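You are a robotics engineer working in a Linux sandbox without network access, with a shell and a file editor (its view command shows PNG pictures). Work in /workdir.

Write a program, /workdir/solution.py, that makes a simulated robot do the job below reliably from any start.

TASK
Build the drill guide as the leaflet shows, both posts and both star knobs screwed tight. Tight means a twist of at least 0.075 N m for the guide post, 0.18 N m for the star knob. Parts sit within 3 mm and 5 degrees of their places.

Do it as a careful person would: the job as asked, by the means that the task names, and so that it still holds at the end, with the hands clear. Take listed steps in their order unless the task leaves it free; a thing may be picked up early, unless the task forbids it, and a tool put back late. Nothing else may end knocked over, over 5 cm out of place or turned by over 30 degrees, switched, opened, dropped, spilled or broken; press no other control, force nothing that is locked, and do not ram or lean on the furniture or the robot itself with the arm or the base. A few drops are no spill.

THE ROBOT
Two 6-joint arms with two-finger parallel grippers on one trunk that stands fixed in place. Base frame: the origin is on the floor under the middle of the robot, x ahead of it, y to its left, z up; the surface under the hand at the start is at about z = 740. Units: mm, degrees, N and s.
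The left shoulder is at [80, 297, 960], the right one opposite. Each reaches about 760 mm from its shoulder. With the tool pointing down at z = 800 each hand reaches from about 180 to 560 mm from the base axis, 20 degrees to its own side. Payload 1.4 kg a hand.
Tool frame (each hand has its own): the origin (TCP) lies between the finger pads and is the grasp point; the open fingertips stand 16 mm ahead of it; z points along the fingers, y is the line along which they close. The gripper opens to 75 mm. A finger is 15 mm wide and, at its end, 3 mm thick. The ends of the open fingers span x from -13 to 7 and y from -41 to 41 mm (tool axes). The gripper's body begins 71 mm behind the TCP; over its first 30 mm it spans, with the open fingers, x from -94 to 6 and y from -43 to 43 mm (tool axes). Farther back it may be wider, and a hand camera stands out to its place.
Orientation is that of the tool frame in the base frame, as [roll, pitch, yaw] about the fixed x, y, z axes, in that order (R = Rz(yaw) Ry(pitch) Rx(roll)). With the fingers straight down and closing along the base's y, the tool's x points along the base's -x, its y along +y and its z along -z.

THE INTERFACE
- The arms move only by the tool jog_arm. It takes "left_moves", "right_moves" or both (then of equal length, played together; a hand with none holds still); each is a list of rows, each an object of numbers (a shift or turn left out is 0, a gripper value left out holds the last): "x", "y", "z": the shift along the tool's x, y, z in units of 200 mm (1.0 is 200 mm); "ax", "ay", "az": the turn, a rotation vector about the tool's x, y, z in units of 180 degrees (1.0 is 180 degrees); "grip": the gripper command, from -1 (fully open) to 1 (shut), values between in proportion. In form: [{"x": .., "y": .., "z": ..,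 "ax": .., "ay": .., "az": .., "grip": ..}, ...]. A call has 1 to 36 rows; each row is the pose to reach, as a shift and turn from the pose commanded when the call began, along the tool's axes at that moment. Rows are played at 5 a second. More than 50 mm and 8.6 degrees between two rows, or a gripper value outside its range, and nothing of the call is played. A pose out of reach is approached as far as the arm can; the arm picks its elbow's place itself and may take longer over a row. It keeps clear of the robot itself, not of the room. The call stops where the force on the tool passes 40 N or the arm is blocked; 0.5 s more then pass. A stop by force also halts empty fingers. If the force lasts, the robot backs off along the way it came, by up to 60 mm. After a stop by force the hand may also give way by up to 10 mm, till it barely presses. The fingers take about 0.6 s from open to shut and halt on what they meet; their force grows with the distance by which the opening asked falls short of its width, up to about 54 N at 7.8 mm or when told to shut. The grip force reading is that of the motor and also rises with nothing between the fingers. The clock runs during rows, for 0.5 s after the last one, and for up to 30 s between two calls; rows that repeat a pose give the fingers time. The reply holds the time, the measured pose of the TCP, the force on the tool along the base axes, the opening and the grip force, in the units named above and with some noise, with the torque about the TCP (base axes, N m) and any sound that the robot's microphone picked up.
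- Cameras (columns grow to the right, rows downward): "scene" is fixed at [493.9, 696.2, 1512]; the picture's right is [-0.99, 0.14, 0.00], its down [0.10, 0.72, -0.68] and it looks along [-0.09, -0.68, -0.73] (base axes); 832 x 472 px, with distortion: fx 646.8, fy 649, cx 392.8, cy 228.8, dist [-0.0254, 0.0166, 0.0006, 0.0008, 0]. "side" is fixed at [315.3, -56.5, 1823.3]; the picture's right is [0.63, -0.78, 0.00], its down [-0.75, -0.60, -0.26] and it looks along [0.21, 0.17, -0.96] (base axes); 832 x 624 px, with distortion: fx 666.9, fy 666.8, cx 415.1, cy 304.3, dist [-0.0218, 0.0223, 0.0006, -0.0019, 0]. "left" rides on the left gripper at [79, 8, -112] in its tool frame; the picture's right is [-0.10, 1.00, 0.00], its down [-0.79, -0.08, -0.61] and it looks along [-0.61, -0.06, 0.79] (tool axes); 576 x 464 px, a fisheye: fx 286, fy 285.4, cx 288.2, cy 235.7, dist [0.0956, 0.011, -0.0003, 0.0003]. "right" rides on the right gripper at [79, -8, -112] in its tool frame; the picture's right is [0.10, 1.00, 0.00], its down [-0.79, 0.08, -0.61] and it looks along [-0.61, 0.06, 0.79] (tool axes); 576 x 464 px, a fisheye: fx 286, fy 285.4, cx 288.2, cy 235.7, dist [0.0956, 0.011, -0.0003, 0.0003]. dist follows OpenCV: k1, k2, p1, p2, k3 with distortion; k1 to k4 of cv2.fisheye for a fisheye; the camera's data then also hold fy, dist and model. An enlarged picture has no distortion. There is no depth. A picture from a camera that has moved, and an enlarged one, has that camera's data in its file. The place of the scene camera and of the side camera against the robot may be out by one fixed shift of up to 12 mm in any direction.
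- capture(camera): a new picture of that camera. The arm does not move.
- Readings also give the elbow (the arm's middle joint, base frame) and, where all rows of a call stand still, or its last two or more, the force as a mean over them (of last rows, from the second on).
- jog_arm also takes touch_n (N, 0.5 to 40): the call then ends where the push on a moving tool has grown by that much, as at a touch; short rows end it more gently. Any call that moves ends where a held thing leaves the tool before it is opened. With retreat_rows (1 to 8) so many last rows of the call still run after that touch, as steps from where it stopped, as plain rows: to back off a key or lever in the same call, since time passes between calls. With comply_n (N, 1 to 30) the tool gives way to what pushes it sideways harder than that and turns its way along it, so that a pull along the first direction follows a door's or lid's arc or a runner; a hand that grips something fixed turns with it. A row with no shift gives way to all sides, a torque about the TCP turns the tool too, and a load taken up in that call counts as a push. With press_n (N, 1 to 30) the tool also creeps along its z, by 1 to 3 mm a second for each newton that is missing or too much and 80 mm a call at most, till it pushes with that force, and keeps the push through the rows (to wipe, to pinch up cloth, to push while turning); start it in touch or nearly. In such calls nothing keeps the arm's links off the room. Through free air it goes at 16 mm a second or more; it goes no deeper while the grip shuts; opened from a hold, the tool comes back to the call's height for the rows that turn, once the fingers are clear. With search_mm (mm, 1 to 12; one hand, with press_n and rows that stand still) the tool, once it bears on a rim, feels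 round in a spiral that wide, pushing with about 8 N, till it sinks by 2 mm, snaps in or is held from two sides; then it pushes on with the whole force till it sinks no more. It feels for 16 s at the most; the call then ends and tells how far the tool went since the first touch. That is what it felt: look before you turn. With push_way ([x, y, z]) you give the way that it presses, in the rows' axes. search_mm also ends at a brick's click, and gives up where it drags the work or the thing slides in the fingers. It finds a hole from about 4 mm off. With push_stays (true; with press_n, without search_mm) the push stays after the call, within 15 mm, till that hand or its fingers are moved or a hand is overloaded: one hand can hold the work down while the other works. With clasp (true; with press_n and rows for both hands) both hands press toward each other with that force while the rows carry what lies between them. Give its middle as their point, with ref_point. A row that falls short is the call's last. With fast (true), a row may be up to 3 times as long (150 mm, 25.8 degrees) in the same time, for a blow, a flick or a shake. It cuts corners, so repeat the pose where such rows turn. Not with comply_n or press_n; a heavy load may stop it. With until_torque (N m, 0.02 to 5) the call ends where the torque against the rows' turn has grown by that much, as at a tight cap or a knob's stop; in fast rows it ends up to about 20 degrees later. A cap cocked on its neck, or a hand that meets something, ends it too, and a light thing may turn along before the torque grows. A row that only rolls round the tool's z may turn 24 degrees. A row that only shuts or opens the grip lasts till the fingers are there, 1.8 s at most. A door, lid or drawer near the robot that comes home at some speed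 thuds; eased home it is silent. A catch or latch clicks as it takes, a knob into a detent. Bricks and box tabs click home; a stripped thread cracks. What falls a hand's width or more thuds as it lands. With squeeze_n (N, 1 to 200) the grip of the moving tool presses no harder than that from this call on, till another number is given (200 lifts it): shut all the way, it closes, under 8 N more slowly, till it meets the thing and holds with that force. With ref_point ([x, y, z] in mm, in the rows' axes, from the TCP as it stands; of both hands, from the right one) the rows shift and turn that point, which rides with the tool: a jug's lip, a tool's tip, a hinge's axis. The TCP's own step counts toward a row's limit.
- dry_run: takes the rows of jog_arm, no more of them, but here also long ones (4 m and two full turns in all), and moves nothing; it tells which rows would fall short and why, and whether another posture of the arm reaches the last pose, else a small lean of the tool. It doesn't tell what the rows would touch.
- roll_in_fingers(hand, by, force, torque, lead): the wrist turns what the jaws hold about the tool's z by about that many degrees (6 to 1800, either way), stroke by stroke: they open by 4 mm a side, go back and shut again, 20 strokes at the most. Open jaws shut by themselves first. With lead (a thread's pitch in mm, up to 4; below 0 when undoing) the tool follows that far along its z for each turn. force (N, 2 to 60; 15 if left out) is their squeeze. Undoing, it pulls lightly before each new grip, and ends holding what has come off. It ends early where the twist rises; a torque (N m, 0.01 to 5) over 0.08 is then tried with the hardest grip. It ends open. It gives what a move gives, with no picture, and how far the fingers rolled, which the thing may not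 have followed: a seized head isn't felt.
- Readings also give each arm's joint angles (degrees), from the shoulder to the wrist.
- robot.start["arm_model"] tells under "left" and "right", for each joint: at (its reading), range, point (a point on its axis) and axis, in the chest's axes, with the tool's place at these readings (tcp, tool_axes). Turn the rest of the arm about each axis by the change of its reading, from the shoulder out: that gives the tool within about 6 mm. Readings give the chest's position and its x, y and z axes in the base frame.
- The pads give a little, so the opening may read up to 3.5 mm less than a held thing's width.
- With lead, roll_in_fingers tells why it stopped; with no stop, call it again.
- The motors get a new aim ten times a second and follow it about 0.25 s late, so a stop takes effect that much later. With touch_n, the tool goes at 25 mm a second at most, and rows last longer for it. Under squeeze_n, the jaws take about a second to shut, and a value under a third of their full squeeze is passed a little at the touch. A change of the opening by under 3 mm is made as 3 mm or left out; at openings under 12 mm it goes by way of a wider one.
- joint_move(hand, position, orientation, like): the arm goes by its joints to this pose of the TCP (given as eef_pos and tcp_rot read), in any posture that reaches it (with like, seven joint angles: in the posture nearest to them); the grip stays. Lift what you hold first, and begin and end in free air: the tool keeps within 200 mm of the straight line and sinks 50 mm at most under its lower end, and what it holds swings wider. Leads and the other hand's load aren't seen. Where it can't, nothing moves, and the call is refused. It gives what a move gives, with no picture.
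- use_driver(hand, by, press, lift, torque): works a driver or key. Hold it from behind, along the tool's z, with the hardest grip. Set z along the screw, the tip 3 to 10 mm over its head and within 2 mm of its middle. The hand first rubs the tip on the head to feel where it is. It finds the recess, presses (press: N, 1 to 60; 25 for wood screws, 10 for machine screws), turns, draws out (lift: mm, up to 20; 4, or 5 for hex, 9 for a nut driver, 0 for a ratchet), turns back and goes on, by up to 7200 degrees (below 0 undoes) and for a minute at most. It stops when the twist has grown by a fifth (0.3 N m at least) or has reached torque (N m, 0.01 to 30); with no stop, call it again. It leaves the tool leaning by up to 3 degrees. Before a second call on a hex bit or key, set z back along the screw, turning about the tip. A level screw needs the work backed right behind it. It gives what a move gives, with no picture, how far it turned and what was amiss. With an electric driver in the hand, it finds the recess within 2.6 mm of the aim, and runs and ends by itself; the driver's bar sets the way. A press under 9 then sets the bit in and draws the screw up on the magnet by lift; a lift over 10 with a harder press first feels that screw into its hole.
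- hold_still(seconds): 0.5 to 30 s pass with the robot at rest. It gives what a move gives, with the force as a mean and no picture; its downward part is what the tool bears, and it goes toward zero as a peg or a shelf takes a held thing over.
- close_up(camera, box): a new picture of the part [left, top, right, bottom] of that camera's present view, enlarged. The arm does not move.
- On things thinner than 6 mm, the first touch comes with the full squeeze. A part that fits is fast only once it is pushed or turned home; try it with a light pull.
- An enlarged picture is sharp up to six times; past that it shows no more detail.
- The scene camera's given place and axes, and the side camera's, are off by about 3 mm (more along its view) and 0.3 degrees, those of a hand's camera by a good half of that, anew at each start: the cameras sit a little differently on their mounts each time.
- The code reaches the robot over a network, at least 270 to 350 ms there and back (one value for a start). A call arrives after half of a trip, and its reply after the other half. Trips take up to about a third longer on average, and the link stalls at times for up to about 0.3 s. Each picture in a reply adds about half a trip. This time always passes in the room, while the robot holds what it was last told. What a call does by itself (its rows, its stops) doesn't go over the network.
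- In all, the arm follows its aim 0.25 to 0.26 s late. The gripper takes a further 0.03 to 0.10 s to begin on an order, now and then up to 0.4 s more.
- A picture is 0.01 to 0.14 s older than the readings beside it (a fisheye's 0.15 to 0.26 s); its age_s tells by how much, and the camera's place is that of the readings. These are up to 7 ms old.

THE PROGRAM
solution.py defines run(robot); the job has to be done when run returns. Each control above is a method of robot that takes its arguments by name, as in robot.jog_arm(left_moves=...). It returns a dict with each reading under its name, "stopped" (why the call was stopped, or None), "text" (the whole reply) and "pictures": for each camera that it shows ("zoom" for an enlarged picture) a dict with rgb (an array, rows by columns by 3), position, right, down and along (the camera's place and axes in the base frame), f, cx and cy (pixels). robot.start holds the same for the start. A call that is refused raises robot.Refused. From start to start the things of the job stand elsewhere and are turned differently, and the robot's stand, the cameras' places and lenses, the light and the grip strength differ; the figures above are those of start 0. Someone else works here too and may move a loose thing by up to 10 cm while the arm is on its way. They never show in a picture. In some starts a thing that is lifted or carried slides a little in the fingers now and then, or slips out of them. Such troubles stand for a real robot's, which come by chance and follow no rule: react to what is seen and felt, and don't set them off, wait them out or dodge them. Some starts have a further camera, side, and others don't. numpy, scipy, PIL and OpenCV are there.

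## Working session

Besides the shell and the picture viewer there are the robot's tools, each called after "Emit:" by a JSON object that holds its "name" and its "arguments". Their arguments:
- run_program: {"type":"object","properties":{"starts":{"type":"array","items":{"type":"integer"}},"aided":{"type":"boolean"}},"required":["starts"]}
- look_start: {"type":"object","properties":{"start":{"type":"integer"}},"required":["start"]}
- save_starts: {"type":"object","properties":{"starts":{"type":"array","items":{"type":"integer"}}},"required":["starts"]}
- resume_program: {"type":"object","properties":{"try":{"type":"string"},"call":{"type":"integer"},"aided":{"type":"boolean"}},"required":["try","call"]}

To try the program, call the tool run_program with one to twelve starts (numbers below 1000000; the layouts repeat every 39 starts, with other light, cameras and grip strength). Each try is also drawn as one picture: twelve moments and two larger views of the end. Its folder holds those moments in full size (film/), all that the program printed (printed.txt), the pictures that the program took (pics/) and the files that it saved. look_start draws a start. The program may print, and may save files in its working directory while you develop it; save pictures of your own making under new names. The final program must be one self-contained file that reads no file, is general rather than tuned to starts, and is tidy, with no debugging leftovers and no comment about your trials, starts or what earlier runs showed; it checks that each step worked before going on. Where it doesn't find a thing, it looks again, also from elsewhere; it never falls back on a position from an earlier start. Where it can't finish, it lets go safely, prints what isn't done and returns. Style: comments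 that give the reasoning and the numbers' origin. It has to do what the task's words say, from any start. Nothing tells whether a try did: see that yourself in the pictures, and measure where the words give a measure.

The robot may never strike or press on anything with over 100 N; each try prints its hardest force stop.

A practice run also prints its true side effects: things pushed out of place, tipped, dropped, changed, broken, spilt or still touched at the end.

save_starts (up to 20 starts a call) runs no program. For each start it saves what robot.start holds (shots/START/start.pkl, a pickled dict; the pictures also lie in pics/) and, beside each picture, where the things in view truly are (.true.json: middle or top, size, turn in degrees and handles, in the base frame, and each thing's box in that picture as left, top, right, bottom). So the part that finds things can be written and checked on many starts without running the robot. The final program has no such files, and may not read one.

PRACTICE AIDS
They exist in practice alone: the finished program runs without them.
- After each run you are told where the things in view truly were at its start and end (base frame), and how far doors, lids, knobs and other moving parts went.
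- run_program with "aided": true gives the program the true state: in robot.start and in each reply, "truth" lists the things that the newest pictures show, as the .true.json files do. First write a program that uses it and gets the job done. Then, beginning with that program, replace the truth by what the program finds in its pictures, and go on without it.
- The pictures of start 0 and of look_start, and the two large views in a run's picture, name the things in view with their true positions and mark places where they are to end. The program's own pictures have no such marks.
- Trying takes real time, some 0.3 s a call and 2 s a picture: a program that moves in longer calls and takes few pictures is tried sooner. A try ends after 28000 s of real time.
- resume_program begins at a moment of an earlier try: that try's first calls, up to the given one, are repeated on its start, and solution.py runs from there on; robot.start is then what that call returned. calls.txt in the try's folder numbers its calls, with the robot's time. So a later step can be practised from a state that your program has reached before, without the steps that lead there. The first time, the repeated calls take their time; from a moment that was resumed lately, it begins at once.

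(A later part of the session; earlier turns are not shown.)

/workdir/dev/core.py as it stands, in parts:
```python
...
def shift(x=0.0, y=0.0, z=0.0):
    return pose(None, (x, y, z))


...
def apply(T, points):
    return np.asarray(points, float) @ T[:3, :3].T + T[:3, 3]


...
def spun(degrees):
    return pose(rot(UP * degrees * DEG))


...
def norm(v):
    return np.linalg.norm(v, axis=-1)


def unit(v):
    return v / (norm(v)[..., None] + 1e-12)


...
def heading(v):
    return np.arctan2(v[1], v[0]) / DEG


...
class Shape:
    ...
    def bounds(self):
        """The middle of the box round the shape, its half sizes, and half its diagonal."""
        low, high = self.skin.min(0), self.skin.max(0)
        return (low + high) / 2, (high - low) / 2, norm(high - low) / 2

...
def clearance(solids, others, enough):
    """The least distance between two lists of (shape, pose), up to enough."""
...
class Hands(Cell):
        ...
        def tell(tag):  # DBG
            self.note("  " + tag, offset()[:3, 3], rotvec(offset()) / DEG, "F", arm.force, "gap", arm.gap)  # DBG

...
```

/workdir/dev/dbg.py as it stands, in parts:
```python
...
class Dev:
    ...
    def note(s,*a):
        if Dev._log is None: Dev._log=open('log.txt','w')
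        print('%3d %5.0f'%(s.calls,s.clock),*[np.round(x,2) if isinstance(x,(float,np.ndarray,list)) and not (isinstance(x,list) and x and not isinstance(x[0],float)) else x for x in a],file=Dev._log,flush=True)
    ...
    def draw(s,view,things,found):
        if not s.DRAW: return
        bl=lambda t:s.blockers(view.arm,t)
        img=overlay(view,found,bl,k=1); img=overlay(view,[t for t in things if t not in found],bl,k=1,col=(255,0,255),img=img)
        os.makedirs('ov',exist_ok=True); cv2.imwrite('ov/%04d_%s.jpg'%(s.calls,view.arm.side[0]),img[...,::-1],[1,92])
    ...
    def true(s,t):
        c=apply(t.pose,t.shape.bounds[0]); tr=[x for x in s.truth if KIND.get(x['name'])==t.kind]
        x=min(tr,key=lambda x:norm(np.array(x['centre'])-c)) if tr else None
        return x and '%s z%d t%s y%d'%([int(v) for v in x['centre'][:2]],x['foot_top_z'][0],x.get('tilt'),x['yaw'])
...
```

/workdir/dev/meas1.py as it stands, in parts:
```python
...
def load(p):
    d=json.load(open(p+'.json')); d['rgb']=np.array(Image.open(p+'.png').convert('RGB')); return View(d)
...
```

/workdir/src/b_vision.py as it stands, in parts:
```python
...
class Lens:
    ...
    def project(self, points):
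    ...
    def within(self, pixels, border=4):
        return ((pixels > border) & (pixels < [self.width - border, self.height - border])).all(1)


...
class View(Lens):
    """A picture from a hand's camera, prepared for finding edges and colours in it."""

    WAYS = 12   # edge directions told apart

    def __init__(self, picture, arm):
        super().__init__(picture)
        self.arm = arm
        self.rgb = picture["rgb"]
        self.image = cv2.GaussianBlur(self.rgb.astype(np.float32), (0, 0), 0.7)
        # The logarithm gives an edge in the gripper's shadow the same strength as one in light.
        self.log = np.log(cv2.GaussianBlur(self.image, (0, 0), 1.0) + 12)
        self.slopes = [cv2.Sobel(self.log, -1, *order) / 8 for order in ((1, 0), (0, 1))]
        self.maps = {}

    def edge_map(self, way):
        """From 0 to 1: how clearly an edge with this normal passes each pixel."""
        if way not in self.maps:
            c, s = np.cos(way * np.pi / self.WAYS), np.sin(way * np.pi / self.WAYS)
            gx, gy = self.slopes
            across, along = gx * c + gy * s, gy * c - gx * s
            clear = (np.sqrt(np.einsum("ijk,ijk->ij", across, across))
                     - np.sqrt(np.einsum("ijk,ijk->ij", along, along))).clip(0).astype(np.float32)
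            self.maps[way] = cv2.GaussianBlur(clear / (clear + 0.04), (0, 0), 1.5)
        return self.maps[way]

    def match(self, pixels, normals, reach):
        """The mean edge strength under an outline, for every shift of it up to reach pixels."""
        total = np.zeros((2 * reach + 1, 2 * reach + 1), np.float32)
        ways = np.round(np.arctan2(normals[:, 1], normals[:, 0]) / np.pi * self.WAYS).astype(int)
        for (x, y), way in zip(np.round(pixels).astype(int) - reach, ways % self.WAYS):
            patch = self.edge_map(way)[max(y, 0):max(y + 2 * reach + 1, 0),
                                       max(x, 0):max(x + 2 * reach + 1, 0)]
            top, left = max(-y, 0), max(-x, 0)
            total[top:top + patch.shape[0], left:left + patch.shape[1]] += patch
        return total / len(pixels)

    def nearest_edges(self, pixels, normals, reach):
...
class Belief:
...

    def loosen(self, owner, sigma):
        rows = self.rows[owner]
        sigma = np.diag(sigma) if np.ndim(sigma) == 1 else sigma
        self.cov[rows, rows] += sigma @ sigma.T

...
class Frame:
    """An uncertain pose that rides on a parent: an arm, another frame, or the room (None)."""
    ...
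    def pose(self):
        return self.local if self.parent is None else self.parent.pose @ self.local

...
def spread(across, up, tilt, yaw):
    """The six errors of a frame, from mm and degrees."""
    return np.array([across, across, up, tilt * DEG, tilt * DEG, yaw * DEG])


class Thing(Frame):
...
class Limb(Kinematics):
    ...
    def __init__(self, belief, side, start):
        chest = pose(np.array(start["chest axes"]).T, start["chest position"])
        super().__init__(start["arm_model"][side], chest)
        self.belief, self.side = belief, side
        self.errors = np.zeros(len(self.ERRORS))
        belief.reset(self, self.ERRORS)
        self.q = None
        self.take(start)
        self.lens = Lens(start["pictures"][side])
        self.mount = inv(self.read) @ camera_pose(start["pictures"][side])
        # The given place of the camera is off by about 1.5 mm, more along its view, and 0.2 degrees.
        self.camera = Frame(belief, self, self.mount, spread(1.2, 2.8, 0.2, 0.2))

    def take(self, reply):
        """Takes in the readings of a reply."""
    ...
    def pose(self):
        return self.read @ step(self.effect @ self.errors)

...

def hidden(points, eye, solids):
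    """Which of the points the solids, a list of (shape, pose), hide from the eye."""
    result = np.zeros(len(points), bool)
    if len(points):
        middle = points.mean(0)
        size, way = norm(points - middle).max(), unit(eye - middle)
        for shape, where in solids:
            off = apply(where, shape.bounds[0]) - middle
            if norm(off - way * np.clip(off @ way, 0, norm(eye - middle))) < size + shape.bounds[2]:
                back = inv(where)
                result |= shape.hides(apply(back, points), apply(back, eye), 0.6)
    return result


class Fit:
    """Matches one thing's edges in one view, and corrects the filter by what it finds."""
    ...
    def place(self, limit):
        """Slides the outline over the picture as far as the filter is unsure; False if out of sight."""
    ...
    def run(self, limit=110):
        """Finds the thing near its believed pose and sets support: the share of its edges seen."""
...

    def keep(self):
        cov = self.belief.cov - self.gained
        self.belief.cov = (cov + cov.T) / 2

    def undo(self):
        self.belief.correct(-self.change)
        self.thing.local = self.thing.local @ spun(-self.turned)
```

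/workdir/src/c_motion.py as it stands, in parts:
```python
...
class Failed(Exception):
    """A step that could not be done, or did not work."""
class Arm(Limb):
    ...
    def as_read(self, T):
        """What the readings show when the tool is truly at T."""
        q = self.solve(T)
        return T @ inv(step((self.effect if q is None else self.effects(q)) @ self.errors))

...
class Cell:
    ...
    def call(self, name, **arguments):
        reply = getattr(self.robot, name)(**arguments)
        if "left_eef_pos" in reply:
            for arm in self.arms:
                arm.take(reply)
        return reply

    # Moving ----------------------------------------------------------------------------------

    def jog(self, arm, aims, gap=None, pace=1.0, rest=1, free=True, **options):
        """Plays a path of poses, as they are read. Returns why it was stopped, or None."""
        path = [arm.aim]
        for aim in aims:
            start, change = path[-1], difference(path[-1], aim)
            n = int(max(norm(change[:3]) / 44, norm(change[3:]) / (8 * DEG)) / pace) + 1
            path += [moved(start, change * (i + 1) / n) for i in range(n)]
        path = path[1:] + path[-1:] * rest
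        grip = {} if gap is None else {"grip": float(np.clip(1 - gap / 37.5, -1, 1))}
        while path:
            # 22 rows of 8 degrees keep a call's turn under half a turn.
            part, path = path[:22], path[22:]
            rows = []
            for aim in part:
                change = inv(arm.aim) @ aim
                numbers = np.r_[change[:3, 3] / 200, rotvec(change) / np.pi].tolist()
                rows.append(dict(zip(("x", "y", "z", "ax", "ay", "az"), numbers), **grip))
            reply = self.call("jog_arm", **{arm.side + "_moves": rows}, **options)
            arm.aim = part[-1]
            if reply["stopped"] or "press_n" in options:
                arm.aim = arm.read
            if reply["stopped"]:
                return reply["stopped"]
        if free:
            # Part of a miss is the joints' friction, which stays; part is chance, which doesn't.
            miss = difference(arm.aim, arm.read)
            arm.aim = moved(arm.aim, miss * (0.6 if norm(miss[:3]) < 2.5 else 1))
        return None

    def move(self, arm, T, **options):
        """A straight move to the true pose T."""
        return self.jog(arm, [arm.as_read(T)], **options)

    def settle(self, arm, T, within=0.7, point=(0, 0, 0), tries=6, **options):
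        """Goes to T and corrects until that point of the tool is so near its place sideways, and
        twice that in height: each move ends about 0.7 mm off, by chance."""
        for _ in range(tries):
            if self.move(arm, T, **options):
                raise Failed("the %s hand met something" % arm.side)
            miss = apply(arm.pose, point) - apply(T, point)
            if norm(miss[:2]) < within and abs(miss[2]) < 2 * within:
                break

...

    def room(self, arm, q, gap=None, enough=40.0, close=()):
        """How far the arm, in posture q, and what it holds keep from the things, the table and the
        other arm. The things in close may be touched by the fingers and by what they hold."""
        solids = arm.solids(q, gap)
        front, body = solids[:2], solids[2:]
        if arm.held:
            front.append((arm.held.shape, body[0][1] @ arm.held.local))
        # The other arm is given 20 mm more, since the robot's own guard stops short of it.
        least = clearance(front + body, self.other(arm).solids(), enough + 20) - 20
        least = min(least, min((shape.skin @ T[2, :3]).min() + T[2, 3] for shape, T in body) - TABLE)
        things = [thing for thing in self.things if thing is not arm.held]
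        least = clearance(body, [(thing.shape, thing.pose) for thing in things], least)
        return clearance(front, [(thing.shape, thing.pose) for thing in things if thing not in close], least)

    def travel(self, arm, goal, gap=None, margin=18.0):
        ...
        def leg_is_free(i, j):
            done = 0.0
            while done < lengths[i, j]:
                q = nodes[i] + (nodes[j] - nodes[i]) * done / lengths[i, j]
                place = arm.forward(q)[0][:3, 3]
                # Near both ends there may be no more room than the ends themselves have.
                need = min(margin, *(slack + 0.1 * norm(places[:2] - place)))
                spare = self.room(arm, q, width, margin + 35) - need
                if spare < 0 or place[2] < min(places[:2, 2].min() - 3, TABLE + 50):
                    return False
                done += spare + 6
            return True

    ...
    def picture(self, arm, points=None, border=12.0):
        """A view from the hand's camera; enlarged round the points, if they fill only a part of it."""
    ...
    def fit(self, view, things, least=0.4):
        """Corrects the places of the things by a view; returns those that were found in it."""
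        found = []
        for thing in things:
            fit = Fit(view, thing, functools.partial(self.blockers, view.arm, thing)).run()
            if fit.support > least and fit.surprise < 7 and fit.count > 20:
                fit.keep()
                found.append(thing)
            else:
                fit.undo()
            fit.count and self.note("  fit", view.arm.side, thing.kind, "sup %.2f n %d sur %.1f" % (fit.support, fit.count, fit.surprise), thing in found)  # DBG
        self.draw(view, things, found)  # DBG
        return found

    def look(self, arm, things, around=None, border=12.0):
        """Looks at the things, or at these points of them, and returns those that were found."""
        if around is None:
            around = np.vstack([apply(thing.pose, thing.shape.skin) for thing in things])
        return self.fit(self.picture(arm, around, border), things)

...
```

View /workdir/pics/m.png

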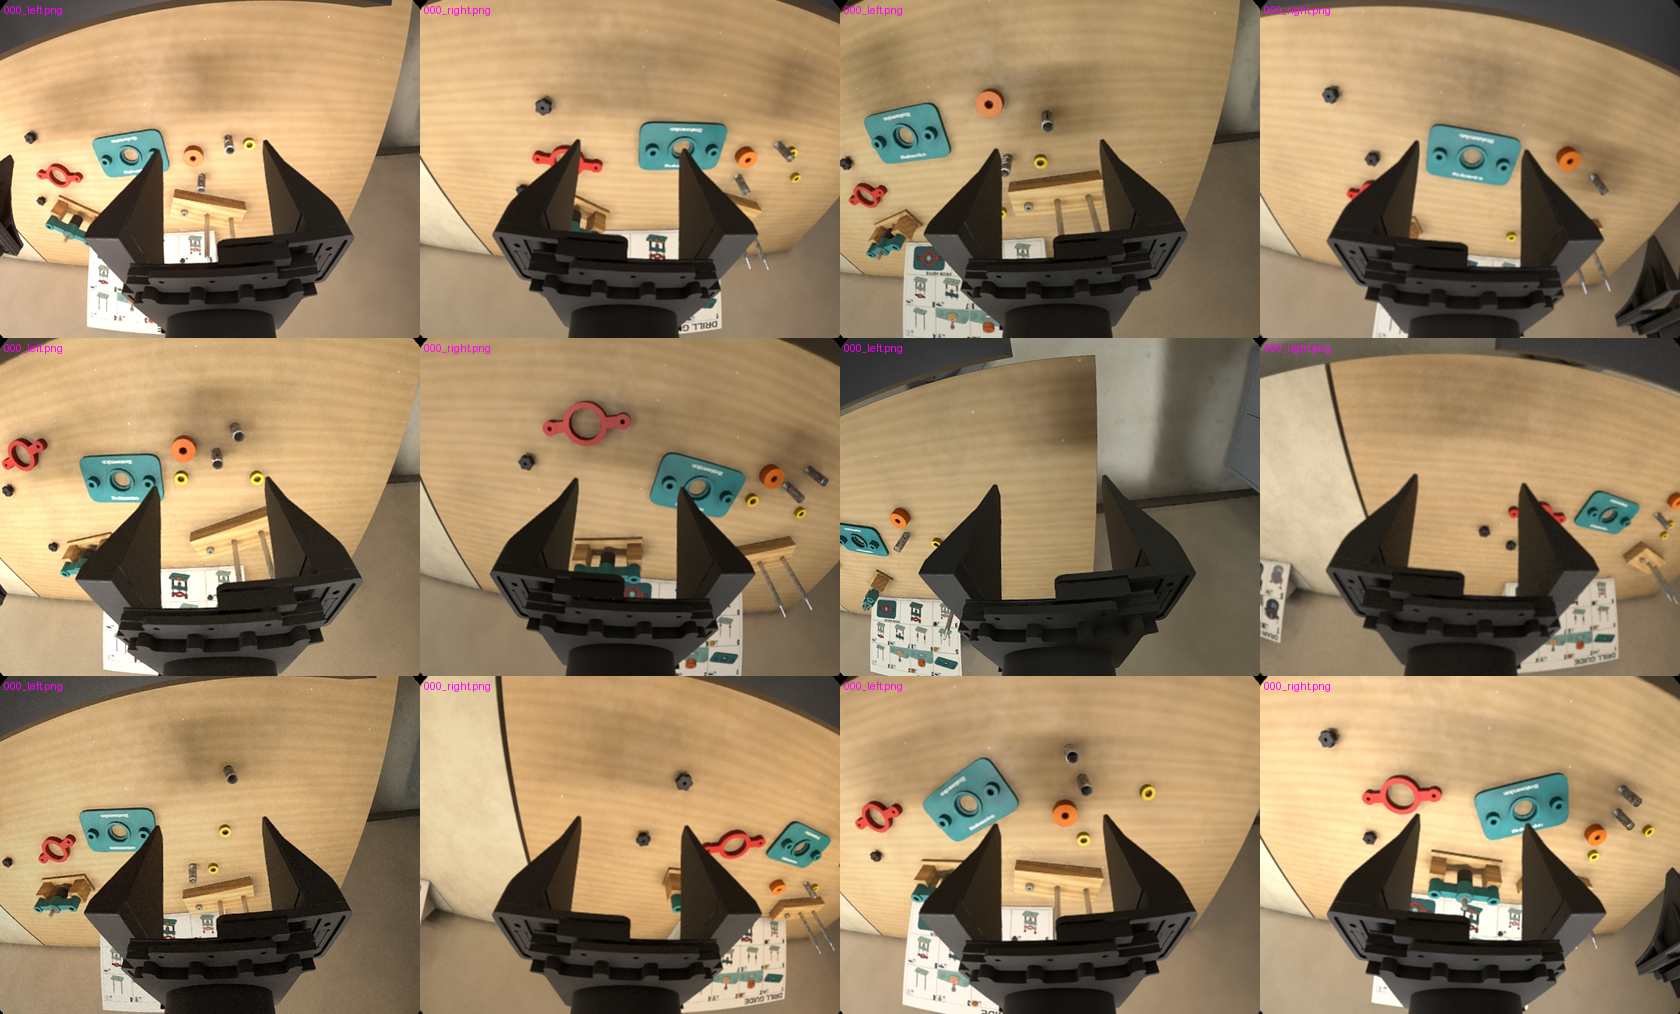

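```bash
cd /workdir; cat > dev/off4.py <<'E'
import json,glob,numpy as np
L=[];D=[]
for i in range(39):
    T={}
    for f in glob.glob(f'/workdir/shots/{i}/pics/*.true.json'):
        d=json.load(open(f)); d=d if isinstance(d,list) else d.get('things',d)
        for t in d: T[t['name']]=t
    l=T.get('drill guide leaflet')
    if i==0: print(T.keys()); print(l); print(T['carriage rest']); print(T['post rack'])
    if l: L.append([*l['centre'],l['yaw'],T['post rack']['centre'][0],T['chuck carriage']['centre'][0],l['centre'][0]-max(T['post rack']['centre'][0],T['chuck carriage']['centre'][0]),T['drill guide base']['centre'][0]])
L=np.array(L); print(len(L),L.min(0),L.max(0))
E
python3 dev/off4.py; python3 - <<'E'
import pickle,numpy as np
P=[]
for i in range(39):
    s=pickle.load(open(f'/workdir/shots/{i}/start.pkl','rb')); P.append(s['left_eef_pos']+s['right_eef_pos']+s['chest position'])
P=np.array(P); print(P.min(0),P.max(0)); print(s.keys()); print(s['text'][-600:])
E
```

```text
dict_keys(['drill guide base', 'centre insert', 'drill bush', 'spring seat', 'return spring', 'chuck carriage', 'top yoke', 'guide post', 'star knob', 'post rack'])
None
[ 2.340e+02  1.418e+02  9.677e+02  2.594e+02 -4.596e+02  9.645e+02
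 -2.000e-01 -2.000e-01  9.598e+02] [ 3.6000e+02  4.8930e+02  1.0307e+03  3.2250e+02 -7.7000e+00  1.0229e+03
  2.0000e-01  2.0000e-01  9.6020e+02]
dict_keys(['stopped', 'text', 'clock', 'left_eef_pos', 'left_tcp_rot', 'left_wrist_force', 'left_wrist_torque', 'left_finger_gap', 'left_gripper_force', 'left_joint angles', 'left_elbow', 'right_eef_pos', 'right_tcp_rot', 'right_wrist_force', 'right_wrist_torque', 'right_finger_gap', 'right_gripper_force', 'right_joint angles', 'right_elbow', 'chest position', 'chest axes', 'pictures', 'arm_model'])
: [-0.1, 0.1, -0.7]
left_wrist_torque: [-0.02, 0.03, -0.01]
left_finger_gap: 75.0
left_gripper_force: 0.1
left_joint angles: [17.4, 15.1, 0.0, 90.0, 74.7, 90.2, 17.2]
left_elbow: [145.0, 274.1, 1215.0]
right_eef_pos: [322.5, -90.5, 969.0]
right_tcp_rot: [-179.9, 0.2, -179.9]
right_wrist_force: [-0.2, -0.7, -0.7]
right_wrist_torque: [0.02, -0.02, 0.03]
right_finger_gap: 75.0
right_gripper_force: 0.1
right_joint angles: [34.5, 21.9, 0.0, 80.9, 77.1, 90.2, 34.3]
right_elbow: [158.1, -232.9, 1204.9]
chest position: [-0.1, -0.1, 960.2]
chest axes: [[1.0, 0.0, 0.0], [0.0, 1.0, 0.0], [0.0, 0.0, 1.0]]Traceback (most recent call last):
  File "/workdir/dev/off4.py", line 9, in <module>
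    if i==0: print(T.keys()); print(l); print(T['carriage rest']); print(T['post rack'])
                                              ~^^^^^^^^^^^^^^^^^
KeyError: 'carriage rest'
```

```bash
cd /workdir; cat > dev/col1.py <<'E'
import json,glob,numpy as np,cv2
np.set_printoptions(suppress=True,precision=2,linewidth=160)
S={}; W=[]
for i in range(39):
  for h in('left','right'):
    im=cv2.imread(f'/workdir/shots/{i}/pics/000_{h}.png')[...,::-1].astype(np.float32)
    lg=np.log(cv2.GaussianBlur(im,(0,0),.7)+8); ab=np.dstack([lg[...,0]-lg[...,1],lg[...,2]-lg[...,1],lg.mean(2)])
    m=(ab[...,0]>.05)&(ab[...,0]<.4)&(ab[...,1]<-.2)&(ab[...,1]>-.7)&(ab[...,2]>4.3); w=np.median(ab[m],0); W.append(w)
    d=json.load(open(f'/workdir/shots/{i}/pics/000_{h}.true.json')); d=d if isinstance(d,list) else d['things']
    if i==0 and h=='left': print(d[0])
    for t in d:
        b=t.get('box')
        if not b or b[3]>215 or b[0]<60 or b[2]>516: continue
        p=ab[int(b[1]):int(b[3])+1,int(b[0]):int(b[2])+1].reshape(-1,3)-w
        k=(np.hypot(p[:,0],p[:,1])>.2)|(p[:,2]<-.6)
        if k.sum()>10: S.setdefault(t['name'],[]).append(np.percentile(p[k],[25,50,75],axis=0))
W=np.array(W); print('wood',W.min(0),np.median(W,0),W.max(0))
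for k,v in S.items():
    v=np.array(v); print(k,len(v),'a',np.median(v[:,:,0],0),v[:,1,0].min().round(2),v[:,1,0].max().round(2),'b',np.median(v[:,:,1],0),v[:,1,1].min().round(2),v[:,1,1].max().round(2),'v',np.median(v[:,:,2],0),v[:,1,2].min().round(2),v[:,1,2].max().round(2))
E
python3 dev/col1.py
```

```text
{'name': 'drill guide base', 'centre': [474.0, 3.0, 753.0], 'size': [170.0, 110.0, 26.0], 'yaw': -98.0, 'tilt': 0, 'foot_top_z': [740.0, 766.0], 'box': [97, 200, 195, 257]}
wood [ 0.1  -0.39  4.93] [ 0.18 -0.31  5.09] [ 0.23 -0.24  5.24]
spring seat 35 a [-0.02  0.    0.06] -0.12 0.08 b [-0.74 -0.58 -0.44] -0.86 -0.34 v [-0.68 -0.17  0.  ] -0.84 0.07
return spring 49 a [-0.09 -0.04 -0.  ] -0.1 0.05 b [0.04 0.12 0.2 ] 0.04 0.22 v [-0.94 -0.78 -0.63] -1.06 -0.15
star knob 24 a [-0.14 -0.1   0.  ] -0.13 -0.03 b [0.05 0.24 0.28] 0.18 0.26 v [-1.02 -0.71 -0.58] -0.84 -0.6
centre insert 21 a [0.33 0.36 0.41] 0.25 0.49 b [-0.42 -0.35 -0.3 ] -0.71 -0.13 v [-0.72 -0.23 -0.15] -0.71 0.0
top yoke 14 a [0.52 0.69 0.75] 0.56 0.77 b [0.05 0.14 0.2 ] 0.1 0.23 v [-0.75 -0.3  -0.23] -0.47 -0.21
drill guide base 2 a [-0.7  -0.64 -0.57] -0.64 -0.63 b [0.28 0.29 0.29] 0.28 0.3 v [-0.27 -0.16 -0.1 ] -0.24 -0.09
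```

```bash
cd /workdir; cp -r src src_v1; python3 - <<'E'
p='src/b_vision.py'; s=open(p).read()
s=s.replace('''    WAYS = 12   # edge directions told apart
''','''    WAYS = 12   # edge directions told apart
    # The parts' tints, as log(red / green) and log(blue / green) less those of the table. Taken
    # against the table, they depend little on the light and the camera's colour cast.
    TINTS = {"teal": (-0.64, 0.29), "red": (0.69, 0.14), "orange": (0.36, -0.35), "yellow": (0.0, -0.58)}
''')
s=s.replace('''        self.maps = {}

''','''        self.maps = {}
        self.tint = self.log[..., [0, 2]] - self.log[..., [1]]

    def on_level(self, pixels, z):
        """Where the rays of these pixels reach that height; far away if they never do."""
        camera = self.arm.camera.pose
        rays = self.rays(pixels) @ camera[:3, :3].T
        return camera[:3, 3] + rays * ((z - camera[2, 3]) / np.minimum(rays[:, 2], -0.01))[:, None]

    def pixels_of(self, points):
        return self.project(apply(inv(self.arm.camera.pose), points))

    def painted(self, colour):
        """Which pixels have that colour. Black plastic and steel both show as small dark grey spots."""
        tint = self.tint - self.arm.table_tint
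        if colour not in self.TINTS:
            darker = cv2.morphologyEx(self.log.mean(2), cv2.MORPH_BLACKHAT, np.ones((45, 45), np.uint8))
            return (darker > 0.35) & (tint[..., 1] > 0) & (np.abs(tint[..., 0]) < 0.25)
        tints = np.array(list(self.TINTS.values()))
        along = tint @ unit(tints).T
        i = list(self.TINTS).index(colour)
        return (along.argmax(2) == i) & (along[..., i] > 0.5 * norm(tints[i]))

''')
s=s.replace('''    def loosen(self, owner, sigma):''','''    def forget(self, owner):
        gone = self.rows.pop(owner)
        self.cov = np.delete(np.delete(self.cov, gone, 0), gone, 1)
        size = gone.stop - gone.start
        for other, rows in self.rows.items():
            if rows.start > gone.start:
                self.rows[other] = slice(rows.start - size, rows.stop - size)

    def loosen(self, owner, sigma):''')
s=s.replace('''        self.camera = Frame(belief, self, self.mount, spread(1.2, 2.8, 0.2, 0.2))
''','''        self.camera = Frame(belief, self, self.mount, spread(1.2, 2.8, 0.2, 0.2))
        self.table_tint = None
''')
s=s.replace('''def hidden(points, eye, solids):
    """Which of the points the solids, a list of (shape, pose), hide from the eye."""''','''def hidden(points, eye, solids, grow=0.6):
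    """Which of the points the solids, a list of (shape, pose), hide from the eye."""''')
s=s.replace('''apply(back, eye), 0.6)''','''apply(back, eye), grow)''')
s=s.replace('''    def keep(self):''','''    def colour_share(self):
        """The share of the pixels inside the thing's outline that have its colour."""
        shape, world, camera = self.thing.shape, self.thing.pose, self.camera.pose
        if shape.colour not in View.TINTS:
            return 1.0
        outline = self.view.pixels_of(apply(world, shape.skin))
        low, high = outline.min(0).clip(1), outline.max(0).clip(1, [self.view.width - 2, self.view.height - 2])
        pixels = np.stack(np.meshgrid(*np.linspace(low, high, 25).T), 2).reshape(-1, 2).round()
        pixels = pixels[self.view.within(pixels, 0)]
        eye, rays = camera[:3, 3], self.view.rays(pixels) @ camera[:3, :3].T
        far = norm(apply(world, shape.bounds[0]) - eye)
        inside = hidden(eye + rays * (far + shape.bounds[2]), eye, [(shape, world)], -0.5)
        inside &= ~hidden(eye + rays * far, eye, self.blockers())
        columns, rows = pixels[inside].astype(int).T
        return self.view.painted(shape.colour)[rows, columns].mean() if len(rows) > 10 else 1.0

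    def keep(self):''')
open(p,'w').write(s)

p='src/c_motion.py'; s=open(p).read()
s=s.replace('''            for arm in self.arms:
                arm.take(reply)
        return reply
''','''            for arm in self.arms:
                arm.take(reply)
        return reply

    def of_kind(self, kind):
        return [thing for thing in self.things if thing.kind == kind]

    def family(self, thing):
        """The thing, what it stands in, and all else that stands in that."""
        def root(t):
            return root(t.parent) if isinstance(t.parent, Thing) else t

        return [t for t in self.things if root(t) is root(thing)]

    def forget(self, thing):
        self.things.remove(thing)
        self.belief.forget(thing)
''')
s=s.replace('''            if reply["stopped"]:
                return reply["stopped"]
''','''            if arm.held and arm.gap < 3:
                part, arm.held = arm.held, None
                self.forget(part)
                raise Failed("the %s slipped out of the fingers" % part.kind)
            if reply["stopped"]:
                return reply["stopped"]
''')
s=s.replace('''        return self.jog(arm, [arm.as_read(T)], **options)
''','''        if self.jog(arm, [arm.as_read(T)], **options):
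            raise Failed("the %s hand met something" % arm.side)
''')
s=s.replace('''            if self.move(arm, T, **options):
                raise Failed("the %s hand met something" % arm.side)
            miss''','''            self.move(arm, T, **options)
            miss''')
s=s.replace('''    def room(self, arm, q, gap=None, enough=40.0, close=()):
        """How far the arm, in posture q, and what it holds keep from the things, the table and the
        other arm. The things in close may be touched by the fingers and by what they hold."""''','''    def room(self, arm, q, gap=None, enough=40.0, close=(), alone=False):
        """How far the arm, in posture q, and what it holds keep from the things, the table and,
        unless alone, the other arm. If things are named as close, the fingers and what they hold
        may touch these and the table."""''')
s=s.replace('''        least = clearance(front + body, self.other(arm).solids(), enough + 20) - 20
        least = min(least, min((shape.skin @ T[2, :3]).min() + T[2, 3] for shape, T in body) - TABLE)
''','''        least = clearance(front + body, [] if alone else self.other(arm).solids(), enough + 20) - 20
        for shape, T in body if close else front + body:
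            least = min(least, (shape.skin @ T[2, :3]).min() + T[2, 3] - TABLE)
''')
s=s.replace('''                if spare < 0 or place[2] < min(places[:2, 2].min() - 3, TABLE + 50):''','''                if spare < 0:''')
s=s.replace('''            fit = Fit(view, thing, functools.partial(self.blockers, view.arm, thing)).run()
            if fit.support > least and fit.surprise < 7 and fit.count > 20:''','''            fit = Fit(view, thing, functools.partial(self.blockers, view.arm, thing)).run()
            share = fit.count and fit.colour_share()  # DBG
            if fit.support > least and fit.surprise < 7 and fit.count > 20 and fit.colour_share() > 0.4:''')
s=s.replace('''"sup %.2f n %d sur %.1f" % (fit.support, fit.count, fit.surprise)''','''"sup %.2f n %d sur %.1f col %.2f" % (fit.support, fit.count, fit.surprise, share)''')
s=s.replace('''    def look(self, arm, things''','''    def look(self, arm, things''')
open(p,'w').write(s)
E
cat > src/d_finding.py <<'E'


# ---------------------------------------------------------------------------------------------
# Finding the things on the table
# ---------------------------------------------------------------------------------------------

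COUNTS = {"base": 1, "carriage": 1, "yoke": 1, "insert": 1, "seat": 2, "knob": 2, "spring": 2,
          "bush": 1, "post": 2}
RACK_SLOTS = (("post", 0, 6), ("post", -65, 6), ("bush", 60, 14))   # x along the rack, and z
REST_HEIGHT = 14.0      # of the carriage's lowest point, as it lies on its rest
REACH = 750.0           # beyond this from both shoulders nothing can be picked up

# Poses to look from: x, y (to the hand's own side), azimuth and tilt. The camera sees from about
# the tilt to 40 degrees beyond it, so the first two cover the table's near and far half.
LOOKOUTS = ((360, 215, 0, 8), (450, 200, 0, 26), (400, 60, -20, 15), (400, 400, 0, 15),
            (290, 250, 0, -3), (480, 60, -25, 30), (480, 380, 20, 30))
LOOKOUT_HEIGHT = 1030.0     # 85 mm over the finished guide


class Finder(Cell):
    def learn_table(self, view):
        """Takes the table's tint from the pixels below the camera, which are nearly all table."""
        pixels = np.stack(np.meshgrid(np.arange(160, 420, 4), np.arange(60, 200, 4)), 2).reshape(-1, 2)
        view.arm.table_tint = np.median(view.tint[pixels[:, 1], pixels[:, 0]], 0)

    def in_reach(self, points):
        return np.any([norm((points - arm.shoulder)[:, :2]) < REACH for arm in self.arms], 0) & (points[:, 0] > 120)

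    def accounted_for(self, seen):
        """The things just seen, and those that are built in or held."""
        return [t for t in self.things if t in seen or isinstance(t.parent, Arm)
                or (t.parent is not None and t.parent.kind == "base")]

    def blobs(self, view, mask, seen):
        """The patches of the mask that neither the robot nor a thing just seen explains, largest first."""
        rows, columns = np.nonzero(mask)
        points = view.on_level(np.c_[columns, rows], TABLE)
        eye = view.arm.camera.pose[:3, 3]
        known = [(t.shape, t.pose) for t in self.things if t in seen or t.parent in seen + self.arms]
        keep = norm(points - eye) < 900
        keep[keep] = ~(hidden(points[keep], eye, view.arm.solids()[:3], 3)
                       | hidden(points[keep], eye, self.other(view.arm).solids(), 25)
                       | hidden(points[keep], eye, known, 4))
        mask = np.zeros(mask.shape, np.uint8)
        mask[rows[keep], columns[keep]] = 1
        count, labels = cv2.connectedComponents(cv2.morphologyEx(mask, cv2.MORPH_CLOSE, np.ones((3, 3))))
        found = [np.argwhere(labels == i)[:, ::-1] for i in range(1, count)]
        return sorted((blob for blob in found if len(blob) > 20), key=len, reverse=True)

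    def guess(self, view, kind, blob):
        """Where a thing of that kind would stand to show as this blob; None if its size is wrong."""
        shape = SHAPES[kind]
        foot = TABLE + REST_HEIGHT * (kind == "carriage")
        middle = view.on_level(blob, foot + shape.coloured[:, 2].mean())
        offsets = middle[:, :2] - middle[:, :2].mean(0)
        longest = np.linalg.eigh(offsets.T @ offsets)[1][:, 1]
        T = shift(*middle[:, :2].mean(0), foot) @ spun(heading(longest))
        area = ConvexHull(view.pixels_of(apply(T, shape.coloured))).volume
        return T if 0.2 < len(blob) / area < 1.7 and self.in_reach(T[None, :3, 3])[0] else None

    def identify(self, arm, guesses):
        """Tries guesses, each a kind and a pose, in one enlarged picture. Returns the best as a new
        thing, or None if none matches."""
        view = self.picture(arm, np.vstack([apply(T, SHAPES[kind].skin) for kind, T in guesses]), 15)
        rated = []
        for kind, T in guesses:
            thing = Thing(self.belief, kind, None, T, spread(100, 0.1, 0.05, 15 * bool(SHAPES[kind].period)))
            fit = Fit(view, thing, lambda: arm.solids()[:3]).run()
            rated.append((fit.support * (fit.colour_share() > 0.5) * (fit.count > 80), thing))
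            self.note("  try", kind, T[:2, 3], "sup %.2f n %d col %.2f" % (fit.support, fit.count, fit.colour_share()))  # DBG
            fit.undo()
        support, best = max(rated, key=lambda r: r[0])
        if support < 0.42 or not self.fit(view, [best], lambda *_: arm.solids()[:3]):
            self.draw(view, [best], [])  # DBG
            best = None
        for _, thing in rated:
            if thing is not best:
                self.belief.forget(thing)
        return best

    def enter(self, new, seen):
        """Lists a thing just found: as one more of its kind, or as a known one in a new place."""
        unseen = [t for t in self.of_kind(new.kind) if t not in self.accounted_for(seen)]
        old = min(unseen, key=lambda t: norm(t.pose[:3, 3] - new.pose[:3, 3]), default=None)
        if old and (len(self.of_kind(new.kind)) == COUNTS.get(new.kind, 1)
                    or norm(old.pose[:3, 3] - new.pose[:3, 3]) < 25):
            if new.shape.period == 180 and old.pose[:3, 0] @ new.pose[:3, 0] < 0:
                new.local = new.local @ spun(180)
                self.belief.turn_round(new)
            self.belief.take_over(old, new)
            old.parent, old.local = None, new.local
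            new = old
        else:
            self.things.append(new)
        if new.kind == "carriage":
            for rest in self.of_kind("rest"):
                self.forget(rest)
            self.things.append(Thing(self.belief, "rest", None, shift(z=-REST_HEIGHT) @ new.pose, np.zeros(6)))
        self.tell(new)  # DBG
        return new

    def rack_guesses(self, view, seen):
        """The rack is of the table's own colour, so it is sought by its outline: the picture is laid
        flat at the height of its top and of its foot, and a rectangle is slid over both."""
        cell, half = 3.0, 36
        grid = np.stack(np.meshgrid(np.arange(200, 860, cell), np.arange(-600, 600, cell), [0]), 3)[:, :, 0]
        eye = view.arm.camera.pose[:3, 3]
        slopes = []
        for z in SHAPES["rack"].bounds[0][2] * np.array([2, 0]):
            points = grid.reshape(-1, 3) + (TABLE + z) * UP
            pixels = view.pixels_of(points)
            solids = view.arm.solids()[:3] + [(t.shape, t.pose) for t in self.things if t in seen or t.kind == "rest"]
            usable = view.within(pixels, 8)
            usable[usable] = ~hidden(points[usable], eye, solids, 4)
            flat = cv2.remap(view.log.mean(2), pixels.reshape(*grid.shape[:2], 2).astype(np.float32), None,
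                             cv2.INTER_LINEAR)
            slopes.append([cv2.Sobel(flat, -1, *order) / 8 * usable.reshape(flat.shape) for order in ((1, 0), (0, 1))])
        best, yaws = np.zeros(grid.shape[:2]), np.zeros(grid.shape[:2])
        for yaw in range(0, 180, 4):
            score = 0
            for turn, (aside, length) in ((yaw, (40, 95)), (yaw + 90, (95, 40))):
                c, s = np.cos(turn * DEG), np.sin(turn * DEG)
                lines = np.zeros((2 * half + 1,) * 2, np.float32)
                for side in (-aside, aside):
                    ends = apply(spun(turn), [(-length, side, 0), (length, side, 0)])[:, :2] / cell + half
                    cv2.line(lines, *map(tuple, ends.round().astype(int).tolist()), 1.0)
                lines *= 4 * length / lines.sum()
                for weight, (gx, gy) in zip((1, 0.5), slopes):
                    clear = (np.abs(gy * c - gx * s) - np.abs(gx * c + gy * s)).clip(0).astype(np.float32)
                    score = score + weight * cv2.filter2D(clear / (clear + 0.03), -1, lines, borderType=cv2.BORDER_CONSTANT)
            yaws[score > best] = yaw
            best = np.maximum(best, score)
        best *= self.in_reach(grid.reshape(-1, 3)).reshape(best.shape)
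        for _ in range(3):
            at = np.unravel_index(best.argmax(), best.shape)
            self.note("  rack guess", grid[at], yaws[at], best[at])  # DBG
            if best[at] > 120:
                yield shift(*grid[at][:2], TABLE) @ spun(yaws[at])
            best[norm(grid - grid[at]) < 15] = 0

    def find_rack(self, view, seen):
        """Looks for the rack, and takes it as found if the parts that should be in it are."""
        arm, known = view.arm, self.of_kind("rack")
        stored = [t for t in self.things if t.parent in known]
        slots = [(t.kind, t.local[0, 3], t.local[2, 3]) for t in stored] if known else RACK_SLOTS
        for T in self.rack_guesses(view, seen) if slots else ():
            points = np.vstack([SHAPES["rack"].skin, [(x, 0, POST_LENGTH) for x in (-65, 65)]])
            near = self.picture(arm, apply(T, points), 10)
            rated = []
            for turn in (0, 180):
                rack = Thing(self.belief, "rack", None, T @ spun(turn), spread(100, 0.1, 0.05, 3))
                parts = [Thing(self.belief, kind, rack, shift(x, 0, z), spread(0.7, 0.3, 1.5 * (kind == "post"), 0))
                         for kind, x, z in slots]
                rated.append([rack] + parts)
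            chosen = None
            for group in rated:
                def blockers(_, thing):
                    return arm.solids()[:3] + [(t.shape, t.pose) for t in group if t is not thing]

                if not chosen and len(self.fit(near, group, blockers, all_or_none=True)) == len(group):
                    chosen = group
                else:
                    for thing in group:
                        self.belief.forget(thing)
            if chosen:
                for thing in stored + known:
                    self.forget(thing)
                self.things += chosen
                [self.tell(t) for t in chosen]  # DBG
                return

    def scan(self, arm):
        """Looks over the table: checks the things that are known, and enters new and moved ones."""
        view = self.picture(arm)
        if arm.table_tint is None:
            self.learn_table(view)
        standing = [t for t in self.things if t.kind != "rest" and not isinstance(t.parent, Arm)]
        seen = self.fit(view, sorted(standing, key=lambda t: (t.kind != "base", t.parent is not None)))
        for kinds in (("base", "carriage"), ("yoke",), ("insert",), ("seat",), ("rack",), ("knob", "spring")):
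            if kinds == ("rack",):
                rack = self.of_kind("rack")
                if not rack or (rack[0] not in seen and self.suspect is rack[0]):
                    self.find_rack(view, seen)
                    seen += [t for r in self.of_kind("rack") if r not in rack for t in self.family(r)]
                continue
            mask = view.painted(SHAPES[kinds[0]].colour)
            for _ in range(6):
                present = [t.kind for t in self.accounted_for(seen)]
                wanted = [kind for kind in kinds if present.count(kind) < COUNTS[kind]]
                guesses = []
                for blob in self.blobs(view, mask, seen) if wanted else ():
                    guesses = [(kind, T) for kind in wanted if (T := self.guess(view, kind, blob)) is not None]
                    if guesses:
                        break
                if not guesses:
                    break
                new = self.identify(arm, guesses)
                if new:
                    seen.append(self.enter(new, seen))
                else:
                    mask[blob[:, 1], blob[:, 0]] = False
        return seen
E
```

```text
(no output)
```

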